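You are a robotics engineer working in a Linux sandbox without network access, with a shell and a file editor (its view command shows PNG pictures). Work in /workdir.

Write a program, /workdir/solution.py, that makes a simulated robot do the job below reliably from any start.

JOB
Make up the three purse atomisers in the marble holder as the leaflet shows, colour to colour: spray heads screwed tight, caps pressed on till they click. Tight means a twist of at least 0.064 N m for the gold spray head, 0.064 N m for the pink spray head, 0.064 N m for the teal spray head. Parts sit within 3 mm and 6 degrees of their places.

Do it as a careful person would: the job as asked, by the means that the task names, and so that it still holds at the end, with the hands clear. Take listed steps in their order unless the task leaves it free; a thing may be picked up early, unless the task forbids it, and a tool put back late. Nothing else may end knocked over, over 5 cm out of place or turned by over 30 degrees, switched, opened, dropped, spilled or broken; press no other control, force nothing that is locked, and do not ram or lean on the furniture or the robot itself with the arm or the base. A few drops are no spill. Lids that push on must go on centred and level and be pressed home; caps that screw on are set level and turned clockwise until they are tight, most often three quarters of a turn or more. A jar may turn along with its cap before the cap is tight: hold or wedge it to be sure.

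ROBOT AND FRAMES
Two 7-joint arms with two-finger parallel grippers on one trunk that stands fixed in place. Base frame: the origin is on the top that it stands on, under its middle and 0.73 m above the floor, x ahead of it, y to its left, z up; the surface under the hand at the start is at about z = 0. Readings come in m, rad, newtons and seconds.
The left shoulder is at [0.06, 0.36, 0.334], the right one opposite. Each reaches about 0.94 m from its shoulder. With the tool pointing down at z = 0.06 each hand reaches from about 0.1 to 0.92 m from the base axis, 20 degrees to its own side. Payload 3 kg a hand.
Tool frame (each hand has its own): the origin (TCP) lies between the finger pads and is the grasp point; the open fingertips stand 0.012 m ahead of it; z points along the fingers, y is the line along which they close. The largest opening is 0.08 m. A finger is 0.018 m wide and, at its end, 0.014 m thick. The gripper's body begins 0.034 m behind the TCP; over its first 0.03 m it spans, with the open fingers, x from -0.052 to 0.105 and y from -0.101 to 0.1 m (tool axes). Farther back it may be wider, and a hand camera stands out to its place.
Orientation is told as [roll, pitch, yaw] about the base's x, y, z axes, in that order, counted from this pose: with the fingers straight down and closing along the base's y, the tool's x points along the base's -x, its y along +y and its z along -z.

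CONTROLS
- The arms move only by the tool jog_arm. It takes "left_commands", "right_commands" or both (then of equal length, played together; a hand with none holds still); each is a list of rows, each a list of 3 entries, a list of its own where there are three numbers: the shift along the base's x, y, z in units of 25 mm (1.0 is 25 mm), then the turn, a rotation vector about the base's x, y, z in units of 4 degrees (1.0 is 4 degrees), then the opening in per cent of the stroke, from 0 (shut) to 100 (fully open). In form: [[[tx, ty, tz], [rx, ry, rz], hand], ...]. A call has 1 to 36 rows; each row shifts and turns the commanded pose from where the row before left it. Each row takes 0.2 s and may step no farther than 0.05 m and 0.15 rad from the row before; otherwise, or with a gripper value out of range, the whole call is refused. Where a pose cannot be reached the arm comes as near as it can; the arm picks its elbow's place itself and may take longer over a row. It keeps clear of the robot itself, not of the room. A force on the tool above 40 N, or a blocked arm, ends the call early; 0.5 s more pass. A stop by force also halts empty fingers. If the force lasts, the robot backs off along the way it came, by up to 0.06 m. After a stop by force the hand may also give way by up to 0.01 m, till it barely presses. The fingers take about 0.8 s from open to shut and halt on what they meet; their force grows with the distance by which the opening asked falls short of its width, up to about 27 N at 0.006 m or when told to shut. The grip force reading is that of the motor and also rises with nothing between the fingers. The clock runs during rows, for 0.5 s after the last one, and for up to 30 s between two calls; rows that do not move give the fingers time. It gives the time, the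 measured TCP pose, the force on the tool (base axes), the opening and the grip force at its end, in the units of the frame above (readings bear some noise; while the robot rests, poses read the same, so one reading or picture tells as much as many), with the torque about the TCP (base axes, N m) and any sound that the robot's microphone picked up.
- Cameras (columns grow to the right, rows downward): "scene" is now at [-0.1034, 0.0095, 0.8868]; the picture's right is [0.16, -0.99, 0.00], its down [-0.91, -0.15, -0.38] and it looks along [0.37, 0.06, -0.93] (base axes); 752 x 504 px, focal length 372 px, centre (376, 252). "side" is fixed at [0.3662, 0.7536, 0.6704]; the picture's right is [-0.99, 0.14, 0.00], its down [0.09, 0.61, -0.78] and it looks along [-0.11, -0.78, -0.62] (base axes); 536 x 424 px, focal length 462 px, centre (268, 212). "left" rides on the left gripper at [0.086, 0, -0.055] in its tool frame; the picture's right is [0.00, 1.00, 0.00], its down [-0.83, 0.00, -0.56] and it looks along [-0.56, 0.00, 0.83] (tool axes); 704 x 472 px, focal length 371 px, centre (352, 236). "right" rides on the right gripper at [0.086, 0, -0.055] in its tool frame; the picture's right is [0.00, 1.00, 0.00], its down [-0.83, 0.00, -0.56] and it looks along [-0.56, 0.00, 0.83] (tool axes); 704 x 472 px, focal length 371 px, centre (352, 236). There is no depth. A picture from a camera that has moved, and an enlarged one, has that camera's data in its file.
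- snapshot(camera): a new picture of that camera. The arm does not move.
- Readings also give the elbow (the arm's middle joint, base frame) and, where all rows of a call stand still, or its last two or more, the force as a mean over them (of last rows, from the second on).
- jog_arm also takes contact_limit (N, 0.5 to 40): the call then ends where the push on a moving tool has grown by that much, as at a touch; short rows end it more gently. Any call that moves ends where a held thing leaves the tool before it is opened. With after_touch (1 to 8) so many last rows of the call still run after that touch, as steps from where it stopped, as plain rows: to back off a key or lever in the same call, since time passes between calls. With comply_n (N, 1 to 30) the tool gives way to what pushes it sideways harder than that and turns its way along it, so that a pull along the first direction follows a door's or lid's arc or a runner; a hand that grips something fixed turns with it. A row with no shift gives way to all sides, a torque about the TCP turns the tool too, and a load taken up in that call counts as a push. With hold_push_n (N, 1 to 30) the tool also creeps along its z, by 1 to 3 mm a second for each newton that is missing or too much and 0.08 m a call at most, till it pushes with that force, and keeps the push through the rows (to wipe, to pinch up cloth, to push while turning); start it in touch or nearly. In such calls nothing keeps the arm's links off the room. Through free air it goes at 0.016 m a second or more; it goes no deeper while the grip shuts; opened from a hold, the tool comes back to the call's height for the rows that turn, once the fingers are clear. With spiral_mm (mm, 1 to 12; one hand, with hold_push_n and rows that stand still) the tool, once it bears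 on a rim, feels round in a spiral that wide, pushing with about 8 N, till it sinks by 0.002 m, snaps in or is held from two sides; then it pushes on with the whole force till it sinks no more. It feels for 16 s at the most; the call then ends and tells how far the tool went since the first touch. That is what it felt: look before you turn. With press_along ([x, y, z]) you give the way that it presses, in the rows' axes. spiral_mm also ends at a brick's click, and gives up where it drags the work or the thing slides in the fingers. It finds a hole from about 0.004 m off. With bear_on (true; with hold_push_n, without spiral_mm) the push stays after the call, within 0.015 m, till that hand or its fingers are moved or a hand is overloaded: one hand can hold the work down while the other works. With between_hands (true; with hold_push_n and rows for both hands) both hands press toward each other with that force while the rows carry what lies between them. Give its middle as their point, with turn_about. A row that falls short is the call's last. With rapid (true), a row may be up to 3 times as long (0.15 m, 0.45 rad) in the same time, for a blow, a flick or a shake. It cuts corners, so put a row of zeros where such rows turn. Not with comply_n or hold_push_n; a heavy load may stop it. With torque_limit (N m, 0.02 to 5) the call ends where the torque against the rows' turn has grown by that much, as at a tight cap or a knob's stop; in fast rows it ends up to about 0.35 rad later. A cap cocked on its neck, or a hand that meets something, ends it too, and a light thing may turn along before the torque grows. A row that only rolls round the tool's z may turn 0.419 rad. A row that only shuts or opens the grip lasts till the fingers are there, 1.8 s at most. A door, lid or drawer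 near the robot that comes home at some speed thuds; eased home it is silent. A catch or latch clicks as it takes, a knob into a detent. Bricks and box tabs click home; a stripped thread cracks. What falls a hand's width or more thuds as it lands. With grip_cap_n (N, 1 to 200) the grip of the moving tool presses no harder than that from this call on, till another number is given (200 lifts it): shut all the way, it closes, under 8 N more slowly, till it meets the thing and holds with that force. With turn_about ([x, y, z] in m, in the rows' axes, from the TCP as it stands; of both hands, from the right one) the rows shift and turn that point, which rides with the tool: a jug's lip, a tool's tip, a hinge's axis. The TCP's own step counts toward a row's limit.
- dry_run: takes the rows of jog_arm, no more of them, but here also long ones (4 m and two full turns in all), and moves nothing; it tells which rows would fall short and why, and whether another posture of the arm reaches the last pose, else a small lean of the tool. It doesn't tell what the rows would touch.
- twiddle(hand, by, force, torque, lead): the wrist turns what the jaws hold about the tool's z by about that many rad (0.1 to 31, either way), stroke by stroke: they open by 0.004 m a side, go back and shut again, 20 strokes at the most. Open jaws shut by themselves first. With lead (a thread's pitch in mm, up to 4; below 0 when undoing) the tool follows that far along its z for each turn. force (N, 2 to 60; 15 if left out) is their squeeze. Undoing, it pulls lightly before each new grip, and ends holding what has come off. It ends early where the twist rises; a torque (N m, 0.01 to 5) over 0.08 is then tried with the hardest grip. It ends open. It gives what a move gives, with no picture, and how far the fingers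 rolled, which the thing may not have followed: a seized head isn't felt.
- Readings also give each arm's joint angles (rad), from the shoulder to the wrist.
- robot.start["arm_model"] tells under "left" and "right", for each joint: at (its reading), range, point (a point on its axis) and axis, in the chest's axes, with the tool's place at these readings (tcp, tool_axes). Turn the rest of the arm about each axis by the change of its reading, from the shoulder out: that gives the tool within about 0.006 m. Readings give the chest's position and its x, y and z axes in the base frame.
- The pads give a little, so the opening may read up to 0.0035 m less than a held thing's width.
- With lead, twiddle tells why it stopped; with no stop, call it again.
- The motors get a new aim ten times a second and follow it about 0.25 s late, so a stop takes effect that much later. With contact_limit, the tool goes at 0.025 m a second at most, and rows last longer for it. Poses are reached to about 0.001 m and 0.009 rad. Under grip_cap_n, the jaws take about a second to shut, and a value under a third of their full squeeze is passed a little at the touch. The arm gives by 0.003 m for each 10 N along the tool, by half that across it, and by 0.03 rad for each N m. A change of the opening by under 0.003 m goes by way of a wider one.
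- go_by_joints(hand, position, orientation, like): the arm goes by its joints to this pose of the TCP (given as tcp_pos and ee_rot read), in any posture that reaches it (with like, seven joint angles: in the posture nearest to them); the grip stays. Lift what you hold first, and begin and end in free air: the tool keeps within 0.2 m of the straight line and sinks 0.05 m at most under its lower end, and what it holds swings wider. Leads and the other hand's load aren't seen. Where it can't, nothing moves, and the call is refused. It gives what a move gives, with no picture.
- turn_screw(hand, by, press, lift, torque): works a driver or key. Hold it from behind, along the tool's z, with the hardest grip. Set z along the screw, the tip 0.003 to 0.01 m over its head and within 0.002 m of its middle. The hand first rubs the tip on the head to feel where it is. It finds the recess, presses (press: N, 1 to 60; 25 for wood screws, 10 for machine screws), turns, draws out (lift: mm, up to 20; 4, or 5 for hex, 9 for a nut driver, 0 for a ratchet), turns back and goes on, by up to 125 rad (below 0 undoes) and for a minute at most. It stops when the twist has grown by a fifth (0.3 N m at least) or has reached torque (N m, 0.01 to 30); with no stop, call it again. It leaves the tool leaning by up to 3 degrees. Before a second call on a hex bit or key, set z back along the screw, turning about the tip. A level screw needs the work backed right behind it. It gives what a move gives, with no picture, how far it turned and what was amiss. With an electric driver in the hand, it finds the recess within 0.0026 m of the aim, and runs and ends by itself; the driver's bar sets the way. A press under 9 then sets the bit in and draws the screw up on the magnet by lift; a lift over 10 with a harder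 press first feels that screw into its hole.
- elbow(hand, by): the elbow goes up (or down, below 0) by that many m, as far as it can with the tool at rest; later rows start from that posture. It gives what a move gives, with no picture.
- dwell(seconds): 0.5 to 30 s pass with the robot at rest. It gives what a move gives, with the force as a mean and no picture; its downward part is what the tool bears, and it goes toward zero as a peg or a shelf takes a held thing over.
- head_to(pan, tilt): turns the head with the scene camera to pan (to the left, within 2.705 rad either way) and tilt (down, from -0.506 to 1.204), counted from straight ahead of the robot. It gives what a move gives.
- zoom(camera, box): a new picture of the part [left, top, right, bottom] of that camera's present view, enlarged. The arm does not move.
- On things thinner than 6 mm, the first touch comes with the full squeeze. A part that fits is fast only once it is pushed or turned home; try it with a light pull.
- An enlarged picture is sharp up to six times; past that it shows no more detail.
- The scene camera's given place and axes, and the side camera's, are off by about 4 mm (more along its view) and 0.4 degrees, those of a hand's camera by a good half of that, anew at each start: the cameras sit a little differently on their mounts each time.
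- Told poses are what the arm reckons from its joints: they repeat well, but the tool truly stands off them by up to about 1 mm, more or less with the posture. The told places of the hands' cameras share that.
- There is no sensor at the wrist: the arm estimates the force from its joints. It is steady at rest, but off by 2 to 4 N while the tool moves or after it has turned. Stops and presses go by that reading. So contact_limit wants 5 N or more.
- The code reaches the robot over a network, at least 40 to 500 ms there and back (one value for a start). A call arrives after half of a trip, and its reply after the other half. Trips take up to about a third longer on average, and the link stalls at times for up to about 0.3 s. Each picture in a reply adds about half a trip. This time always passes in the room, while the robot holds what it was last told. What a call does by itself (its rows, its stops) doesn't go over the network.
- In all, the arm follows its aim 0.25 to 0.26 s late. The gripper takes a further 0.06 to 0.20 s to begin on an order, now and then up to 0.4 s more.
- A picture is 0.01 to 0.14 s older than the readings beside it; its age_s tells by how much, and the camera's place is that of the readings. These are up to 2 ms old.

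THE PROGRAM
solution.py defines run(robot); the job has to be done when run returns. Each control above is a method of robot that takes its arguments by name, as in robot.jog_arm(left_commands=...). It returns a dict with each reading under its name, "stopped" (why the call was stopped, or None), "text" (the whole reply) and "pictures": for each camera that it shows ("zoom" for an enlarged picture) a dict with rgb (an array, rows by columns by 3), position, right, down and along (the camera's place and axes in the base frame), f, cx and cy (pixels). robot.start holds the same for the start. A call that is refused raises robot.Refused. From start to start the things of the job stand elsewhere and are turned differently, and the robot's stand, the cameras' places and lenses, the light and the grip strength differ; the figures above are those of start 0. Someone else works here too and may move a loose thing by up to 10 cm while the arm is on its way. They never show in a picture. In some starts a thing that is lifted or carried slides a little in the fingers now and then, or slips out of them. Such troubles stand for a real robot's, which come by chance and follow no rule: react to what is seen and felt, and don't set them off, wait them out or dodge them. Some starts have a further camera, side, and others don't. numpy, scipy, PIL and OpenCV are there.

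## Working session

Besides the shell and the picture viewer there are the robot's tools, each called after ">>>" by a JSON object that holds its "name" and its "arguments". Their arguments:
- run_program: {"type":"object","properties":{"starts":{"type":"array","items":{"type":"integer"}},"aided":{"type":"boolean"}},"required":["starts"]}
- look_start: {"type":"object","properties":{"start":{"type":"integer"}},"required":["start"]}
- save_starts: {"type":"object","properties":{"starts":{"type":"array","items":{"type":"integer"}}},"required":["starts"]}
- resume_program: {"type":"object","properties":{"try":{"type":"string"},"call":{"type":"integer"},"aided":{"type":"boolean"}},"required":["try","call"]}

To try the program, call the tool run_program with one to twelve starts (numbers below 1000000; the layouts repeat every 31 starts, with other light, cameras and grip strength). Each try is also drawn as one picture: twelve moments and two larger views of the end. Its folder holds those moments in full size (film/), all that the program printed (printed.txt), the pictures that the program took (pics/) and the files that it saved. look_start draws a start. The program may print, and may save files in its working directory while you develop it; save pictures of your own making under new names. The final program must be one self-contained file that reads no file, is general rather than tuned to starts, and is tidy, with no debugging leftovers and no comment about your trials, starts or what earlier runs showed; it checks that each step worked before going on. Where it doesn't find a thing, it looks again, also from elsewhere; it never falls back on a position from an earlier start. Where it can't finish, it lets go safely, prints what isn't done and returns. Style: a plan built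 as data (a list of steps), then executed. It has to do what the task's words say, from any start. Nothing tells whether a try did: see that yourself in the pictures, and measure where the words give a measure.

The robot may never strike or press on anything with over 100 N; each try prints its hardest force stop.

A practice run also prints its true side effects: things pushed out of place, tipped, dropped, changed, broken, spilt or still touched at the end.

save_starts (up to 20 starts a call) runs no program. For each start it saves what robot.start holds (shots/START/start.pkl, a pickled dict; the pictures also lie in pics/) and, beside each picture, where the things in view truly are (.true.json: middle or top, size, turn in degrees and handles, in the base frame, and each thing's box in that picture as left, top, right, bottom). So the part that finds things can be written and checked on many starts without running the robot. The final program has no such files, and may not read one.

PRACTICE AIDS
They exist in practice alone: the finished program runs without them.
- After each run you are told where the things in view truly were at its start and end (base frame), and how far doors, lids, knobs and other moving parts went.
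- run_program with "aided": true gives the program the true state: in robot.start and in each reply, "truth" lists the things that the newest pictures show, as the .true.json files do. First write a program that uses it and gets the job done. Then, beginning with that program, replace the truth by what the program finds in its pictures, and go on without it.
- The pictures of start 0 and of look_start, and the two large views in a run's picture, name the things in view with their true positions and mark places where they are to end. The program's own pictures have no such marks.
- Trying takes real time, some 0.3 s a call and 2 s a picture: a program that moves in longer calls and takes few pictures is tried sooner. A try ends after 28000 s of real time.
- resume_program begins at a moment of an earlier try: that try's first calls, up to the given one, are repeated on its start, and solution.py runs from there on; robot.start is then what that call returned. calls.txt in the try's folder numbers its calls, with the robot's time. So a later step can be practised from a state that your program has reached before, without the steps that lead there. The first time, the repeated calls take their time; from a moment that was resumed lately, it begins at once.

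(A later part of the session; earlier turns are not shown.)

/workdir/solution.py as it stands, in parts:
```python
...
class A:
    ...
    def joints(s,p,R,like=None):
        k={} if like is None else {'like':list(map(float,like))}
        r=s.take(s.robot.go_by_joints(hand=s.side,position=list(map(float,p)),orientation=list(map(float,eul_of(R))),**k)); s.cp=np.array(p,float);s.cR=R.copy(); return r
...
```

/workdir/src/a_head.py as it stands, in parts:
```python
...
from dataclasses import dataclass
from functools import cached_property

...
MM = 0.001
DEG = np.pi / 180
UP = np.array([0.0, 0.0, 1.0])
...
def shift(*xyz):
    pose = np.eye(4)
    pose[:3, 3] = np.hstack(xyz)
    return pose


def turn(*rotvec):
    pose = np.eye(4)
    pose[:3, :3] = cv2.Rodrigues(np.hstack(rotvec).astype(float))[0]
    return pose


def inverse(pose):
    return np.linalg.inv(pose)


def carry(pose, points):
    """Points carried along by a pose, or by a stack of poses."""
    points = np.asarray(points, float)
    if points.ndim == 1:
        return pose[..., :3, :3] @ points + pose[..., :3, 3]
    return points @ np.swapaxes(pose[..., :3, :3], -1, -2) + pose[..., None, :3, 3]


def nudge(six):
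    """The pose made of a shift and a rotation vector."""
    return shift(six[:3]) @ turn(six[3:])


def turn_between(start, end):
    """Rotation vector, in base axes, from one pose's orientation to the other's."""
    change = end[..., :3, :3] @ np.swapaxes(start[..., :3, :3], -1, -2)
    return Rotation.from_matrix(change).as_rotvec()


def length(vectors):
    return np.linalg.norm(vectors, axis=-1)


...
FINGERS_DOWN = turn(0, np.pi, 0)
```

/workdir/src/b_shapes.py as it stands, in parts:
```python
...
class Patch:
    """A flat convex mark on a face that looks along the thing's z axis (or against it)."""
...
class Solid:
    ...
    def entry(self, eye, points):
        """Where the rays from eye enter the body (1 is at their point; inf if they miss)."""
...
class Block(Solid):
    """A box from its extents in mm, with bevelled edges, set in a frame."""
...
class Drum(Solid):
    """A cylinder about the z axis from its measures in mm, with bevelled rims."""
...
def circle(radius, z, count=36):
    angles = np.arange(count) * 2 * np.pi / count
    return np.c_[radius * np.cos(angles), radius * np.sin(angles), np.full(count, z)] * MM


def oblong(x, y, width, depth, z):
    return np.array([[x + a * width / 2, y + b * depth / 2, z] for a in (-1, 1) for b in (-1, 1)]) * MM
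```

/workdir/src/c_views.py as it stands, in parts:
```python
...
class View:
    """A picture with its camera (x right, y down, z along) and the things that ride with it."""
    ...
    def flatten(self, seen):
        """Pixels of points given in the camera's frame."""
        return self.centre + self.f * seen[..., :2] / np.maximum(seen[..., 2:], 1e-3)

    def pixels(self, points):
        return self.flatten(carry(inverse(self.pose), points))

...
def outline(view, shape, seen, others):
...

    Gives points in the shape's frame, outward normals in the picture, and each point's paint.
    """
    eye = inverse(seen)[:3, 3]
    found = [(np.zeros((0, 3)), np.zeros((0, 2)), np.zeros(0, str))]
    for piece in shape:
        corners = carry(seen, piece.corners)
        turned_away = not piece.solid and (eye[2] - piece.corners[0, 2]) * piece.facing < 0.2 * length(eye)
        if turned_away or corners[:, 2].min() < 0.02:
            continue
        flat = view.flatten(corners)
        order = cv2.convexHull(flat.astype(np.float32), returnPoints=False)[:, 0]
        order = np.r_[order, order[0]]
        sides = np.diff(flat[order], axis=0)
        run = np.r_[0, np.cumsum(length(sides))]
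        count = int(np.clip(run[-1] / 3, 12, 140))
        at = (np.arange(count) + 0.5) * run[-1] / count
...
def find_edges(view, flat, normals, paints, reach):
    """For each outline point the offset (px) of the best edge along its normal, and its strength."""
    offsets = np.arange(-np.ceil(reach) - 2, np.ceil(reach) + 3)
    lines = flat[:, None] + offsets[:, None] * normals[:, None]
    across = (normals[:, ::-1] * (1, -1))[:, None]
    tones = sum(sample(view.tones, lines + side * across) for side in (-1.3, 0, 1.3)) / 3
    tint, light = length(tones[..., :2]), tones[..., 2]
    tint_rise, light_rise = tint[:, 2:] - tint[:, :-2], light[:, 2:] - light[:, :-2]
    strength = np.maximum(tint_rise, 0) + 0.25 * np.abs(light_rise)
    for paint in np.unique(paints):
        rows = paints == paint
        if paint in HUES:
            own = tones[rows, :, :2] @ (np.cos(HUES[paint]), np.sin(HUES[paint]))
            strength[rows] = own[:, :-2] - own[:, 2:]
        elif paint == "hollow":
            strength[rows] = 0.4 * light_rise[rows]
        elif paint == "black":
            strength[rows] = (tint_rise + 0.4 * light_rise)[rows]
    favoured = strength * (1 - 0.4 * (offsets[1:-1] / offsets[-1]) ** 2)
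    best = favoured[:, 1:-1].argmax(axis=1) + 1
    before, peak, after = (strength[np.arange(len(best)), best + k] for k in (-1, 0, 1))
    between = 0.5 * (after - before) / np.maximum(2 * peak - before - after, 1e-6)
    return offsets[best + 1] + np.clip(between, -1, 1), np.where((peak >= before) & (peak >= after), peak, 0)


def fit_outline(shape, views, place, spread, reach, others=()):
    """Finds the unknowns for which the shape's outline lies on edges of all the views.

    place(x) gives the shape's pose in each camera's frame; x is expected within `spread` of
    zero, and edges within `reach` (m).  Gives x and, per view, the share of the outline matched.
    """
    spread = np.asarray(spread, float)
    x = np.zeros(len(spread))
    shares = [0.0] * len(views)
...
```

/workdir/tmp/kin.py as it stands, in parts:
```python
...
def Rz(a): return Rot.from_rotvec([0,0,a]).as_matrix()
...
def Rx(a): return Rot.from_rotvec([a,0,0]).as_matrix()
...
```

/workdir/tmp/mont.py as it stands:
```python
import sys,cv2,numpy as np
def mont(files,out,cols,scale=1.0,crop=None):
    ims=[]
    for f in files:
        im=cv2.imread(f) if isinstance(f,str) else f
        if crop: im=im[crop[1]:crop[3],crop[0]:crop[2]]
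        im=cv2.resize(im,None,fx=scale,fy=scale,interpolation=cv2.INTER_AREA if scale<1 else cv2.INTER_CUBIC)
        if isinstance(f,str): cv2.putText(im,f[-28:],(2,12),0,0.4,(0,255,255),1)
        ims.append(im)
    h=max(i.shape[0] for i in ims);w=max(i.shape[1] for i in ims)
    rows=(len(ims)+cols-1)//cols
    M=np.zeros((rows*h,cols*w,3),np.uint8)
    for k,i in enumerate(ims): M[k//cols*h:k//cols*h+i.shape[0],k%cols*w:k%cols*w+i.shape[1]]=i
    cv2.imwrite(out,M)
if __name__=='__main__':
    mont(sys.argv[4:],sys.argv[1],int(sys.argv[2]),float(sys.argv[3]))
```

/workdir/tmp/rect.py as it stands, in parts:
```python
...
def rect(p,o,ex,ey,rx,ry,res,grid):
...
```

View /workdir/tmp/a.png

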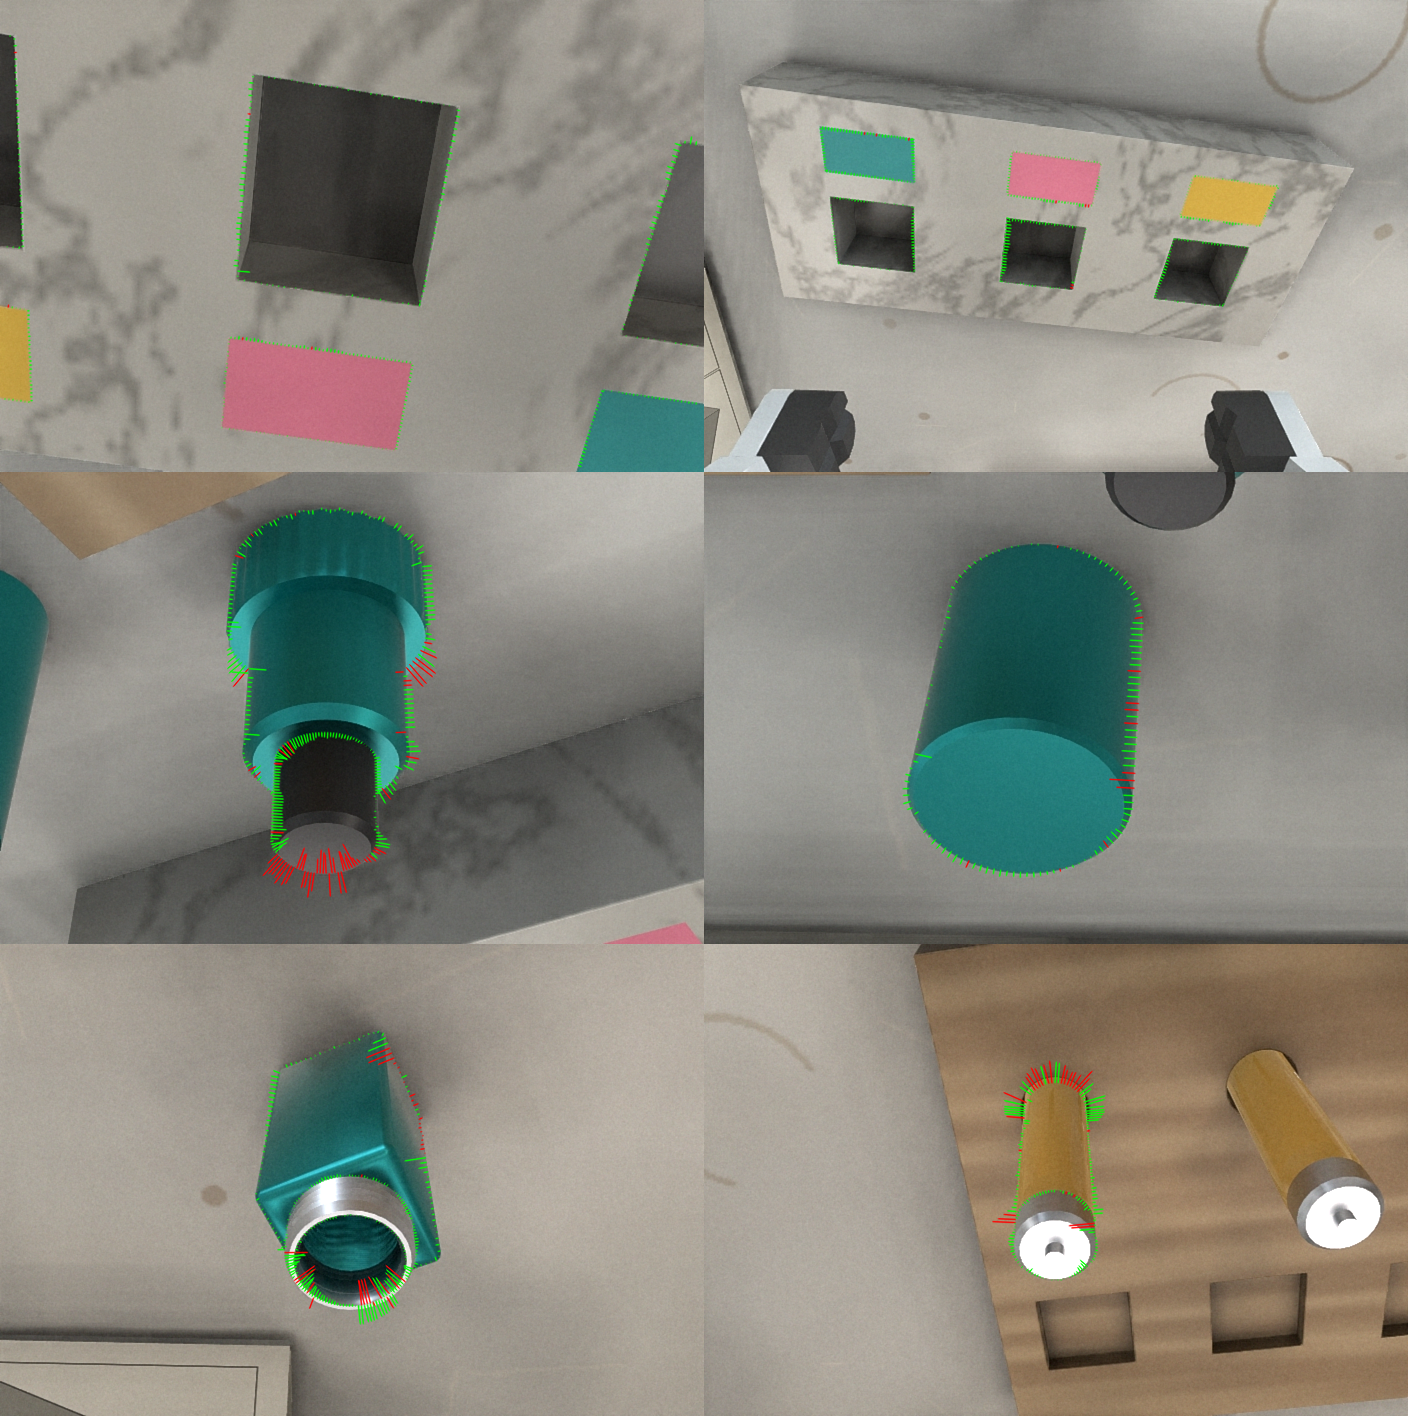

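```bash
cd /workdir; cat > tmp/obst.py <<'E'
import sys,pickle,json; sys.path.insert(0,'tmp')
from mont import mont
for f in ('a_head','b_shapes','c_views'): exec(open(f'src/{f}.py').read())
L=pickle.load(open('runs/005_start2/log.pkl','rb'))
S=pickle.load(open('shots/0/start.pkl','rb'))['pictures']
mR=nudge(np.r_[np.array([3.038,-0.817,-5.368])*MM,np.array([-0.069,0.232,-0.18])*DEG])
def draw(v,items,flip=False):
    im=v.rgb[...,::-1].copy()
    for sh,pose in items:
        for p in sh:
            c=carry(inverse(v.pose)@pose,p.corners)
            if c[:,2].min()<0.02: continue
            cv2.polylines(im,[cv2.convexHull(v.flatten(c).astype(np.int32))],True,(0,255,255),1)
    return im[::-1,::-1] if flip else im
pole=[([Drum('x',50,0,45),Block('x',(-70,100),(-28,28),(85,115)),Drum('x',45,45,125)],shift(0,0,0)),([Drum('x',22,100,330)],shift(0,0,0)),
 ([Block('x',(-155,75),(-97,97),(0,40)),Drum('x',70,0,300)],shift(0.06,0.36,0)),([Block('x',(-155,75),(-97,97),(0,40)),Drum('x',70,0,300)],shift(0.06,-0.36,0))]
leaf=[Block('x',(-210,210),(-96.5,96.5),(0,1)),Block('x',(-210,210),(0,1),(0,297),frame=shift(0,-0.0965,0)@turn(-27*DEG,0,0))]
it=pole+[(leaf,shift(0.556,0.03,0)@turn(0,0,-88*DEG))]
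j=json.load(open('runs/004_start2/pics/005_left.json'));j['rgb']=cv2.imread('runs/004_start2/pics/005_left.png')[...,::-1]
mont([draw(View(L[-2],mR),pole,True),draw(View(L[-1],mR),pole,True),draw(View(S['scene']),it),draw(View(S['side']),it)],'tmp/a.png',2,1.0)
E
python3 tmp/obst.py
```

```text
(no output)
```

View /workdir/tmp/a.png

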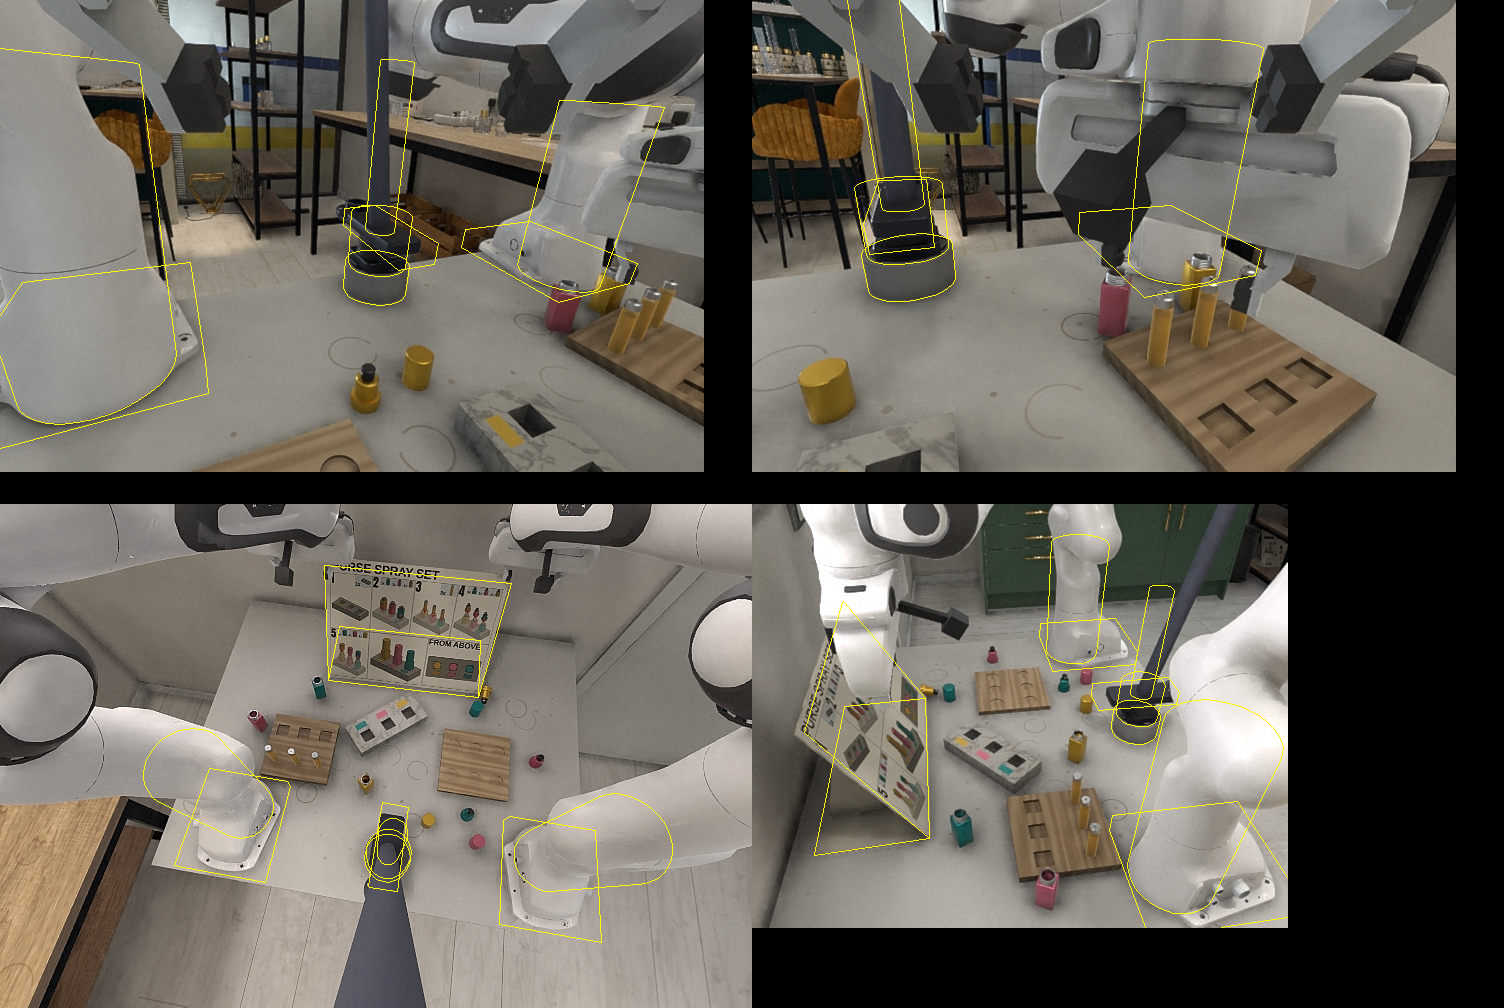

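```bash
cd /workdir; cat > tmp/r2.py <<'E'
import sys,json; sys.path.insert(0,'tmp')
from rect import *
def ld(n):
    j=json.load(open(f'runs/003_start0/pics/{n:03d}_zoom.json'));j={k:np.array(v) for k,v in j.items()};j['rgb']=cv2.imread(f'runs/003_start0/pics/{n:03d}_zoom.png')[...,::-1];return j
R=Rz(np.radians(-88));S=R@Rx(np.radians(-35))
a=rect(ld(1),np.array([0.556,0.03,0])-0.0965*R[:,1],S[:,0],S[:,2],(-0.24,0.24),(-0.03,0.35),0.0006,0.05)
R=Rz(np.radians(-90))
b=rect(ld(7),np.array([0.227,0.257,0.016]),R[:,0],R[:,1],(-0.1,0.1),(-0.1,0.1),0.0005,0.02)
mont([a,b],'tmp/a.png',2)
E
python3 tmp/r2.py
```

```text
(no output)
```

View /workdir/tmp/a.png

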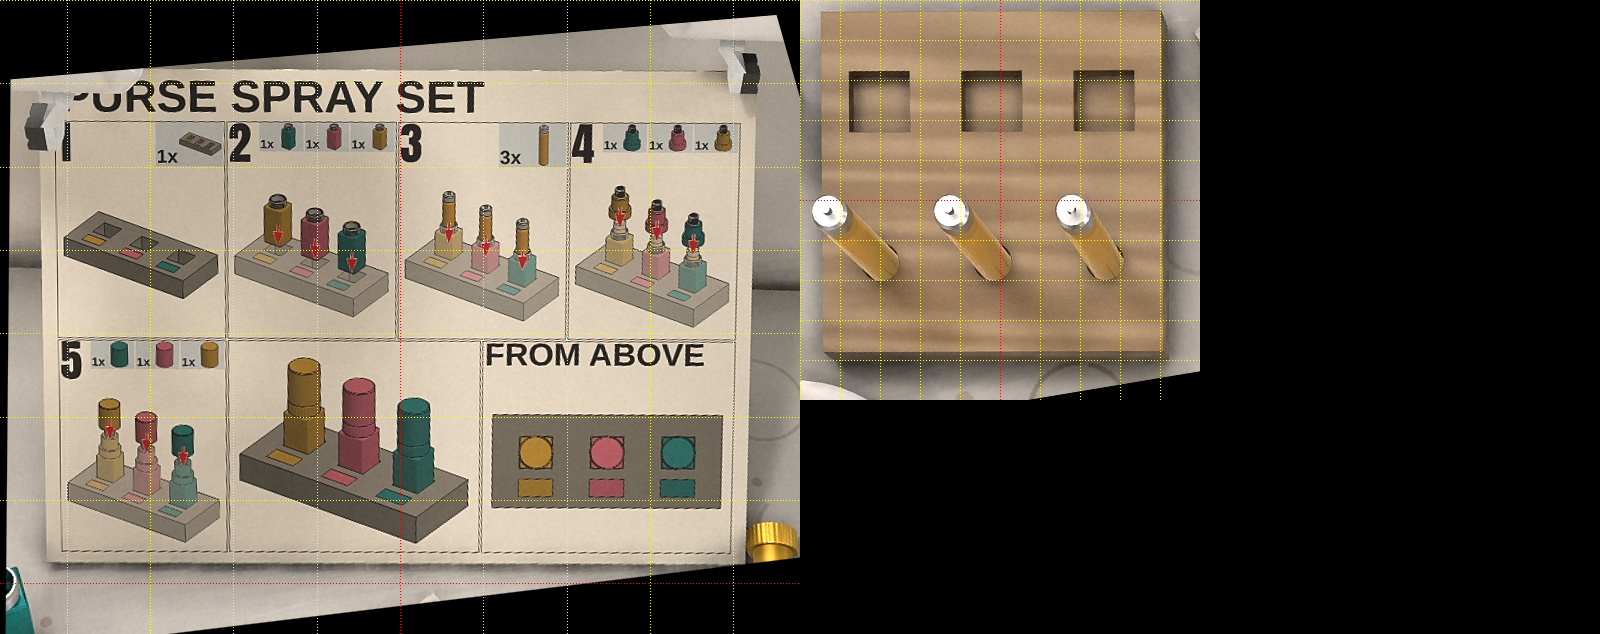

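```bash
cd /workdir; cat >> src/b_shapes.py <<'E'
SOCKETS = {"gold": (-62, 8), "pink": (0, 8), "teal": (62, 8)}
SHEET = turn(-30 * DEG, 0, 0)


@cache
def shape_of(kind, colour=None):
    """The pieces of a thing; its origin is the middle of its underside."""
    if kind == "case":
        return (Block(colour, (-13.9, 13.9), (-13.9, 13.9), (0, 59.9), 1.1),
                Drum("silver", 12, 59.9, 70, 0, 0.5), Patch("hollow", circle(10.1, 70)))
    if kind == "refill":
        return Drum("amber", 8.35, 0, 70.5, 0.8), Drum("silver", 8.3, 70.5, 80.1, 0, 1.1)
    if kind == "head":
        return (Drum(colour, 15, 0, 11.6, 0.4, 1), Drum(colour, 11.3, 11.6, 32.1, 0, 1.1),
                Drum("black", 6.8, 32.1, 44.3, 0, 1.1))
    if kind == "cap":
        return (Drum(colour, 15, 0, 37, 0.4, 1),)
    if kind == "holder":
        return (Block(None, (-100, 100), (-42, 42), (0, 30)),
                *(Patch("hollow", oblong(x, y, 29, 29, 30)) for x, y in SOCKETS.values()),
                *(Patch(name, oblong(x, -24, 30, 16, 30.2)) for name, (x, _) in SOCKETS.items()))
    if kind == "board":
        return (Block("wood", (-85, 85), (-85, 85), (0, 15)),)
    if kind == "leaflet":
        return (Block(None, (-212, 212), (-2, 12), (0, 305), frame=SHEET),
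                Block(None, (-150, 150), (120, 195), (0, 200)))
    if kind == "mast":
        return (Drum(None, 50, 0, 75), Block(None, (-90, 80), (-26, 26), (75, 110)),
                Block(None, (-22, 22), (-22, 22), (0, 850), 8, shift(0, 0, 0.1) @ turn(0, -13 * DEG, 0)))
    if kind == "arm foot":
        return Block(None, (-155, 20), (-97, 97), (0, 60)), Drum(None, 76, 0, 150)
    raise ValueError(kind)


def fingers_shape(opening):
    """The two fingers in the tool's frame, a little enlarged."""
    gap = opening / MM / 2
    return [block for side in (-1, 1) for block in (
        Block(None, (-10.5, 10.5), (side * (gap - 1), side * (gap + 17)), (-8, 13.5)),
        Block(None, (-12, 12), (side * (gap + 6), side * (gap + 28)), (-34, -8)))]


class Thing:
    """Something on the table, or in a hand, at a pose."""

    def __init__(self, kind, colour, pose, shape=None):
        self.kind, self.colour, self.pose = kind, colour, pose
        self.shape = shape or shape_of(kind, colour)
        self.solids = [piece for piece in self.shape if piece.solid]
        self.corners = np.vstack([piece.corners for piece in self.solids])
        self.own_middle = (self.corners.min(axis=0) + self.corners.max(axis=0)) / 2
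        self.radius = length(self.corners - self.own_middle).max()

    @property
    def middle(self):
        return carry(self.pose, self.own_middle)

    def distance(self, points):
        points = carry(inverse(self.pose), points)
        return np.min([piece.distance(points) for piece in self.solids], axis=0)

    def hides(self, eye, points):
        """Which of the points lie behind this thing, seen from eye."""
        rays = points - eye
        hidden = length(np.cross(rays, self.middle - eye)) < self.radius * length(rays)
        if hidden.any():
            inward = inverse(self.pose)
            entries = [piece.entry(carry(inward, eye), carry(inward, points[hidden])) for piece in self.solids]
            hidden[hidden] = np.min(entries, axis=0) < 1
        return hidden


E
sed -i 's/^from functools import cached_property/from functools import cache, cached_property/' src/a_head.py
python3 - <<'E'
s=open('/workdir/src/c_views.py').read()
s=s.replace("if turned_away or corners[:, 2].min() < 0.02:","if piece.paint is None or turned_away or corners[:, 2].min() < 0.02:")
old=s[s.index("    favoured = strength *"):s.index("def fit_outline")]
new='''    before, middle, after = strength[:, :-2], strength[:, 1:-1], strength[:, 2:]
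    peaks = np.where((middle >= before) & (middle >= after), middle, 0)
    places = offsets[2:-2] + np.clip(0.5 * (after - before) / np.maximum(2 * middle - before - after, 1e-6), -1, 1)
    merit = np.tanh(peaks / 0.2) * (1 - 0.5 * np.abs(offsets[2:-2]) / offsets[-1])
    best = np.arange(len(flat)), merit.argmax(axis=1)
    return places[best], peaks[best]


'''
s=s.replace(old,new)
open('/workdir/src/c_views.py','w').write(s)
E
cat > src/e_arm.py <<'E'
# ---------------------------------------------------------------- the arms

HAND_CAMERA = np.array([[0, -0.8275, -0.5614, 0.086], [1, 0, 0, 0], [0, -0.5614, 0.8275, -0.055], [0, 0, 0, 1]])
STROKE = 0.08


def balls(xs, ys, zs, radius):
    """A grid of balls from measures in mm, as rows of x, y, z, radius."""
    return np.array(list(itertools.product(xs, ys, zs, [radius]))) * MM


def hand_balls(opening):
    """Balls that fill the fingers, the palm, the cameras and the flange, in the tool's frame."""
    gap = opening / MM / 2

    def both(*ys):
        return [side * (gap + y) for side in (-1, 1) for y in ys]

    return np.vstack([
        balls((-5.5, 0, 5.5), both(3.5, 12), (-3, 8.5), 3.5), balls((-4, 4), both(14), (-11,), 6),
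        balls((-3, 3), both(18.5), (-21, -30), 8), balls((-11, 11), np.linspace(-93, 93, 19), (-42,), 8),
        balls((0,), np.linspace(-78, 78, 9), (-62,), 26), balls((0,), np.linspace(-74, 74, 7), (-85,), 31),
        balls((-46, -35), (-10, 0, 10), (-49, -62, -77), 7), balls((89,), (-5, 5), (-66,), 19),
        balls((66,), (0,), (-78,), 10), balls((46,), (0,), (-86,), 12),
        balls((0,), (-55, 0, 55), (-135,), 46)])


class Chain:
    """Kinematics of one arm; all methods take stacks of postures."""

    def __init__(self, model, chest):
        self.at, self.axes = np.array(model["at"]), np.array(model["axis"])
        self.axes /= length(self.axes)[:, None]
        self.low, self.high = np.array(model["range"]).T
        self.points = np.array(model["point"]) + chest
        self.tool = shift(np.array(model["tcp"]) + chest)
        self.tool[:3, :3] = Rotation.from_matrix(np.array(model["tool_axes"]).T).as_matrix()
        self.cross = np.array([np.cross(np.eye(3), axis) for axis in self.axes])
        _, shoulder, upper, elbow, _, wrist, flange = self.points
        forearm = self.axes[4] * np.sign(self.axes[4] @ (elbow - wrist))
        back = -self.tool[:3, 2]
        body = [(1, shoulder - drop * UP, 0.065) for drop in (0.08, 0.15)]
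        body += [(1, shoulder + side * self.axes[1], 0.068) for side in (-0.065, 0, 0.065)]
        body += [(2, shoulder + share * (upper - shoulder), 0.066) for share in (0.25, 0.45, 0.65, 0.85)]
        body += [(3, elbow + side * self.axes[3], 0.062) for side in (-0.055, 0, 0.055)]
        body += [(4, wrist + way * forearm, 0.06) for way in (0.34, 0.28, 0.22)]
        body += [(5, wrist + way * forearm + side * out * self.axes[5], 0.045)
                 for side in (-1, 1) for way, out in ((0.16, 0.045), (0.11, 0.065), (0.06, 0.075), (0, 0.08))]
        body += [(6, wrist, 0.058)] + [(6, flange + way * back, 0.05) for way in (0.06, 0.1, 0.145)]
        self.ball_links, self.ball_points, self.ball_radii = (np.array(column) for column in zip(*body))

    def links(self, q):
        """How far each of the eight links has moved from the model's posture."""
        angles = (q - self.at)[..., None, None]
        turns = np.eye(3) + np.sin(angles) * self.cross + (1 - np.cos(angles)) * (self.cross @ self.cross)
        links = np.tile(np.eye(4), (len(q), 8, 1, 1))
        links[:, 1:, :3, :3] = turns
        links[:, 1:, :3, 3] = self.points - (turns @ self.points[..., None])[..., 0]
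        for k in range(2, 8):
            links[:, k] = links[:, k - 1] @ links[:, k]
        return links

    def tool_poses(self, q):
        return self.links(q)[:, 7] @ self.tool

    def ball_centres(self, q):
        links = self.links(q)[:, self.ball_links]
        return (links[..., :3, :3] @ self.ball_points[..., None])[..., 0] + links[..., :3, 3]

    def slack(self, q):
        """How far the posture is from the nearest end of a joint's range."""
        return np.minimum(q - self.low, self.high - q).min(axis=-1)

    def strain(self, q):
        """Per joint, the dislike of twisted links and of the ends of the range."""
        return (np.array([0.02, 0.05, 0.15, 0, 0.1, 0, 0]) * q ** 2
                + np.exp((self.low - q) / 0.15) + np.exp((q - self.high) / 0.15))

    def solve(self, goals, q, rounds=12, easing=0):
        """Postures near q for the tool poses, and which of them get there.

        The first `easing` rounds also move the elbow toward less strain.
        """
        for k in range(rounds + easing):
            links = self.links(q)
            tool = links[:, 7] @ self.tool
            axes = (links[:, :7, :3, :3] @ self.axes[..., None])[..., 0]
            points = (links[:, :7, :3, :3] @ self.points[..., None])[..., 0] + links[:, :7, :3, 3]
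            rates = np.concatenate([np.cross(axes, tool[:, None, :3, 3] - points), 0.3 * axes], axis=2)
            jacobian = rates.transpose(0, 2, 1)
            miss = np.c_[goals[..., :3, 3] - tool[:, :3, 3], 0.3 * turn_between(tool, goals)]
            ease = np.clip((self.strain(q - 0.01) - self.strain(q + 0.01)) * 15, -0.15, 0.15) * (k < easing)
            damping = (1e-5 + 0.05 * length(miss) ** 2)[:, None, None] * np.eye(6)
            step = ease + (rates @ np.linalg.solve(jacobian @ rates + damping,
                                                   miss[..., None] - jacobian @ ease[..., None]))[..., 0]
            step /= np.maximum(1, np.abs(step).max(axis=1, keepdims=True) / 0.4)
            q = np.clip(q + step, self.low, self.high)
        return q, (length(miss) < 0.3 * MM) & (self.slack(q) > 0.04)


class Arm:
    """One arm: its newest readings and its plain moves."""

    def __init__(self, robot, side):
        self.robot, self.side = robot, side
        self.chain = Chain(robot.start["arm_model"][side], np.array(robot.start["chest position"]))
        self.lens = View(robot.start["pictures"][side])
        self.mount, self.white = np.eye(4), np.ones(3)
        self.held = self.grasp = None       # the part in the fingers, and its pose in the tool's frame
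        self.read(robot.start)
        self.asked = self.opening

    def read(self, reply):
        def reading(name):
            return np.array(reply[f"{self.side}_{name}"], float)

        spin = Rotation.from_euler("xyz", reading("ee_rot")).as_rotvec()
        self.pose = shift(reading("tcp_pos")) @ turn(spin) @ FINGERS_DOWN
        self.q, self.force = reading("joint angles"), reading("ft_force")
        self.opening = float(reading("opening"))
        if self.held:
            self.held.pose = self.pose @ self.grasp
        return reply

    def row(self, step=(0, 0, 0), spin=(0, 0, 0)):
        return [[float(v) / 0.025 for v in step], [float(v) / (4 * DEG) for v in spin],
                float(np.clip(100 * self.asked / STROKE, 0, 100))]

    def rows(self, start, goal, stride=0.025):
        """Rows along the straight line between two tool poses."""
        step, spin = goal[:3, 3] - start[:3, 3], turn_between(start, goal)
        count = int(max(length(step) / stride, length(spin) / 0.12)) + 1
        return [self.row(step / count, spin / count)] * count

    def play(self, rows, **options):
        for first in range(0, len(rows), 36):
            reply = self.read(self.robot.jog_arm(**{f"{self.side}_commands": rows[first:first + 36]}, **options))
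            if reply["stopped"]:
                break
        return reply

    def jog(self, goal, stride=0.025, **options):
        return self.play(self.rows(self.pose, goal, stride) + [self.row()], **options)

    def set_fingers(self, opening, **options):
        self.asked = opening
        return self.play([self.row()] * 2, **options)

    def swing(self, q):
        """Goes to the posture by the joints."""
        goal = self.chain.tool_poses(q[None])[0]
        angles = Rotation.from_matrix((goal @ FINGERS_DOWN)[:3, :3]).as_euler("xyz")
        return self.read(self.robot.go_by_joints(hand=self.side, position=goal[:3, 3].tolist(),
                                                 orientation=angles.tolist(), like=q.tolist()))

    def look(self, points=None):
        """A picture from the hand, enlarged round the points if there are any."""
        if points is None:
            picture = self.robot.snapshot(camera=self.side)["pictures"][self.side]
        else:
            flat = self.lens.flatten(carry(inverse(self.pose @ HAND_CAMERA @ self.mount), points))
            picture = self.robot.zoom(camera=self.side, box=box_round(flat, self.lens.size))["pictures"]["zoom"]
        return View(picture, self.mount, self.white, [Thing("fingers", None, self.pose, fingers_shape(self.opening))])


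def box_round(pixels, size, most=4):
    """A box in a picture's proportions round the pixels, to be enlarged at most so many times."""
    low, high = pixels.min(axis=0) - 12, pixels.max(axis=0) + 12
    half = np.clip(((high - low) / size).max(), 1 / most, 1) * size / 2
    middle = np.clip((low + high) / 2, half, size - half)
    return [int(v) for v in np.r_[middle - half, middle + half]]


E
cat src/a_head.py src/b_shapes.py src/c_views.py src/e_arm.py > solution.py; cat >> solution.py <<'E'
import pickle,time
def run(robot):
    t=time.time()
    for side,s in (('left',1),('right',-1)):
        a=Arm(robot,side)
        g=a.pose.copy();g[2,3]=0.42;g[0,3]=min(g[0,3],0.5)
        a.jog(shift(0,0,0.04)@a.pose);a.jog(g,0.04)
        goal=shift(0.36,s*0.54,0.45)@turn(0,0,s*0.5)@FINGERS_DOWN
        q,ok=a.chain.solve(goal,a.q[None],12,30)
        r=a.swing(q[0]);print(side,ok,q[0].round(3),a.q,a.pose[:3,3],a.chain.tool_poses(a.q[None])[0][:3,3].round(4),r['time_s'],r['stopped'],r['text'][:100].split('\n')[0])
    v=View(robot.start['pictures']['scene'])
    fl=v.pixels([[x,y,0] for x in (-0.02,0.66) for y in (-0.5,0.5)]);print(fl.round())
    c=((fl.min(0)+fl.max(0))/2).astype(int)
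    T=[]
    for j in (-1,0):
        for i in (-1.5,-0.5,0.5):
            l=int(c[0]+188*i);tp=int(c[1]+126*j)
            r=robot.zoom(camera='scene',box=[l,tp,l+188,tp+126]);T.append(r['pictures']['zoom'])
    print([(p['f'],p['cx'],p['cy']) for p in T],time.time()-t)
E
```

```text
(no output)
```

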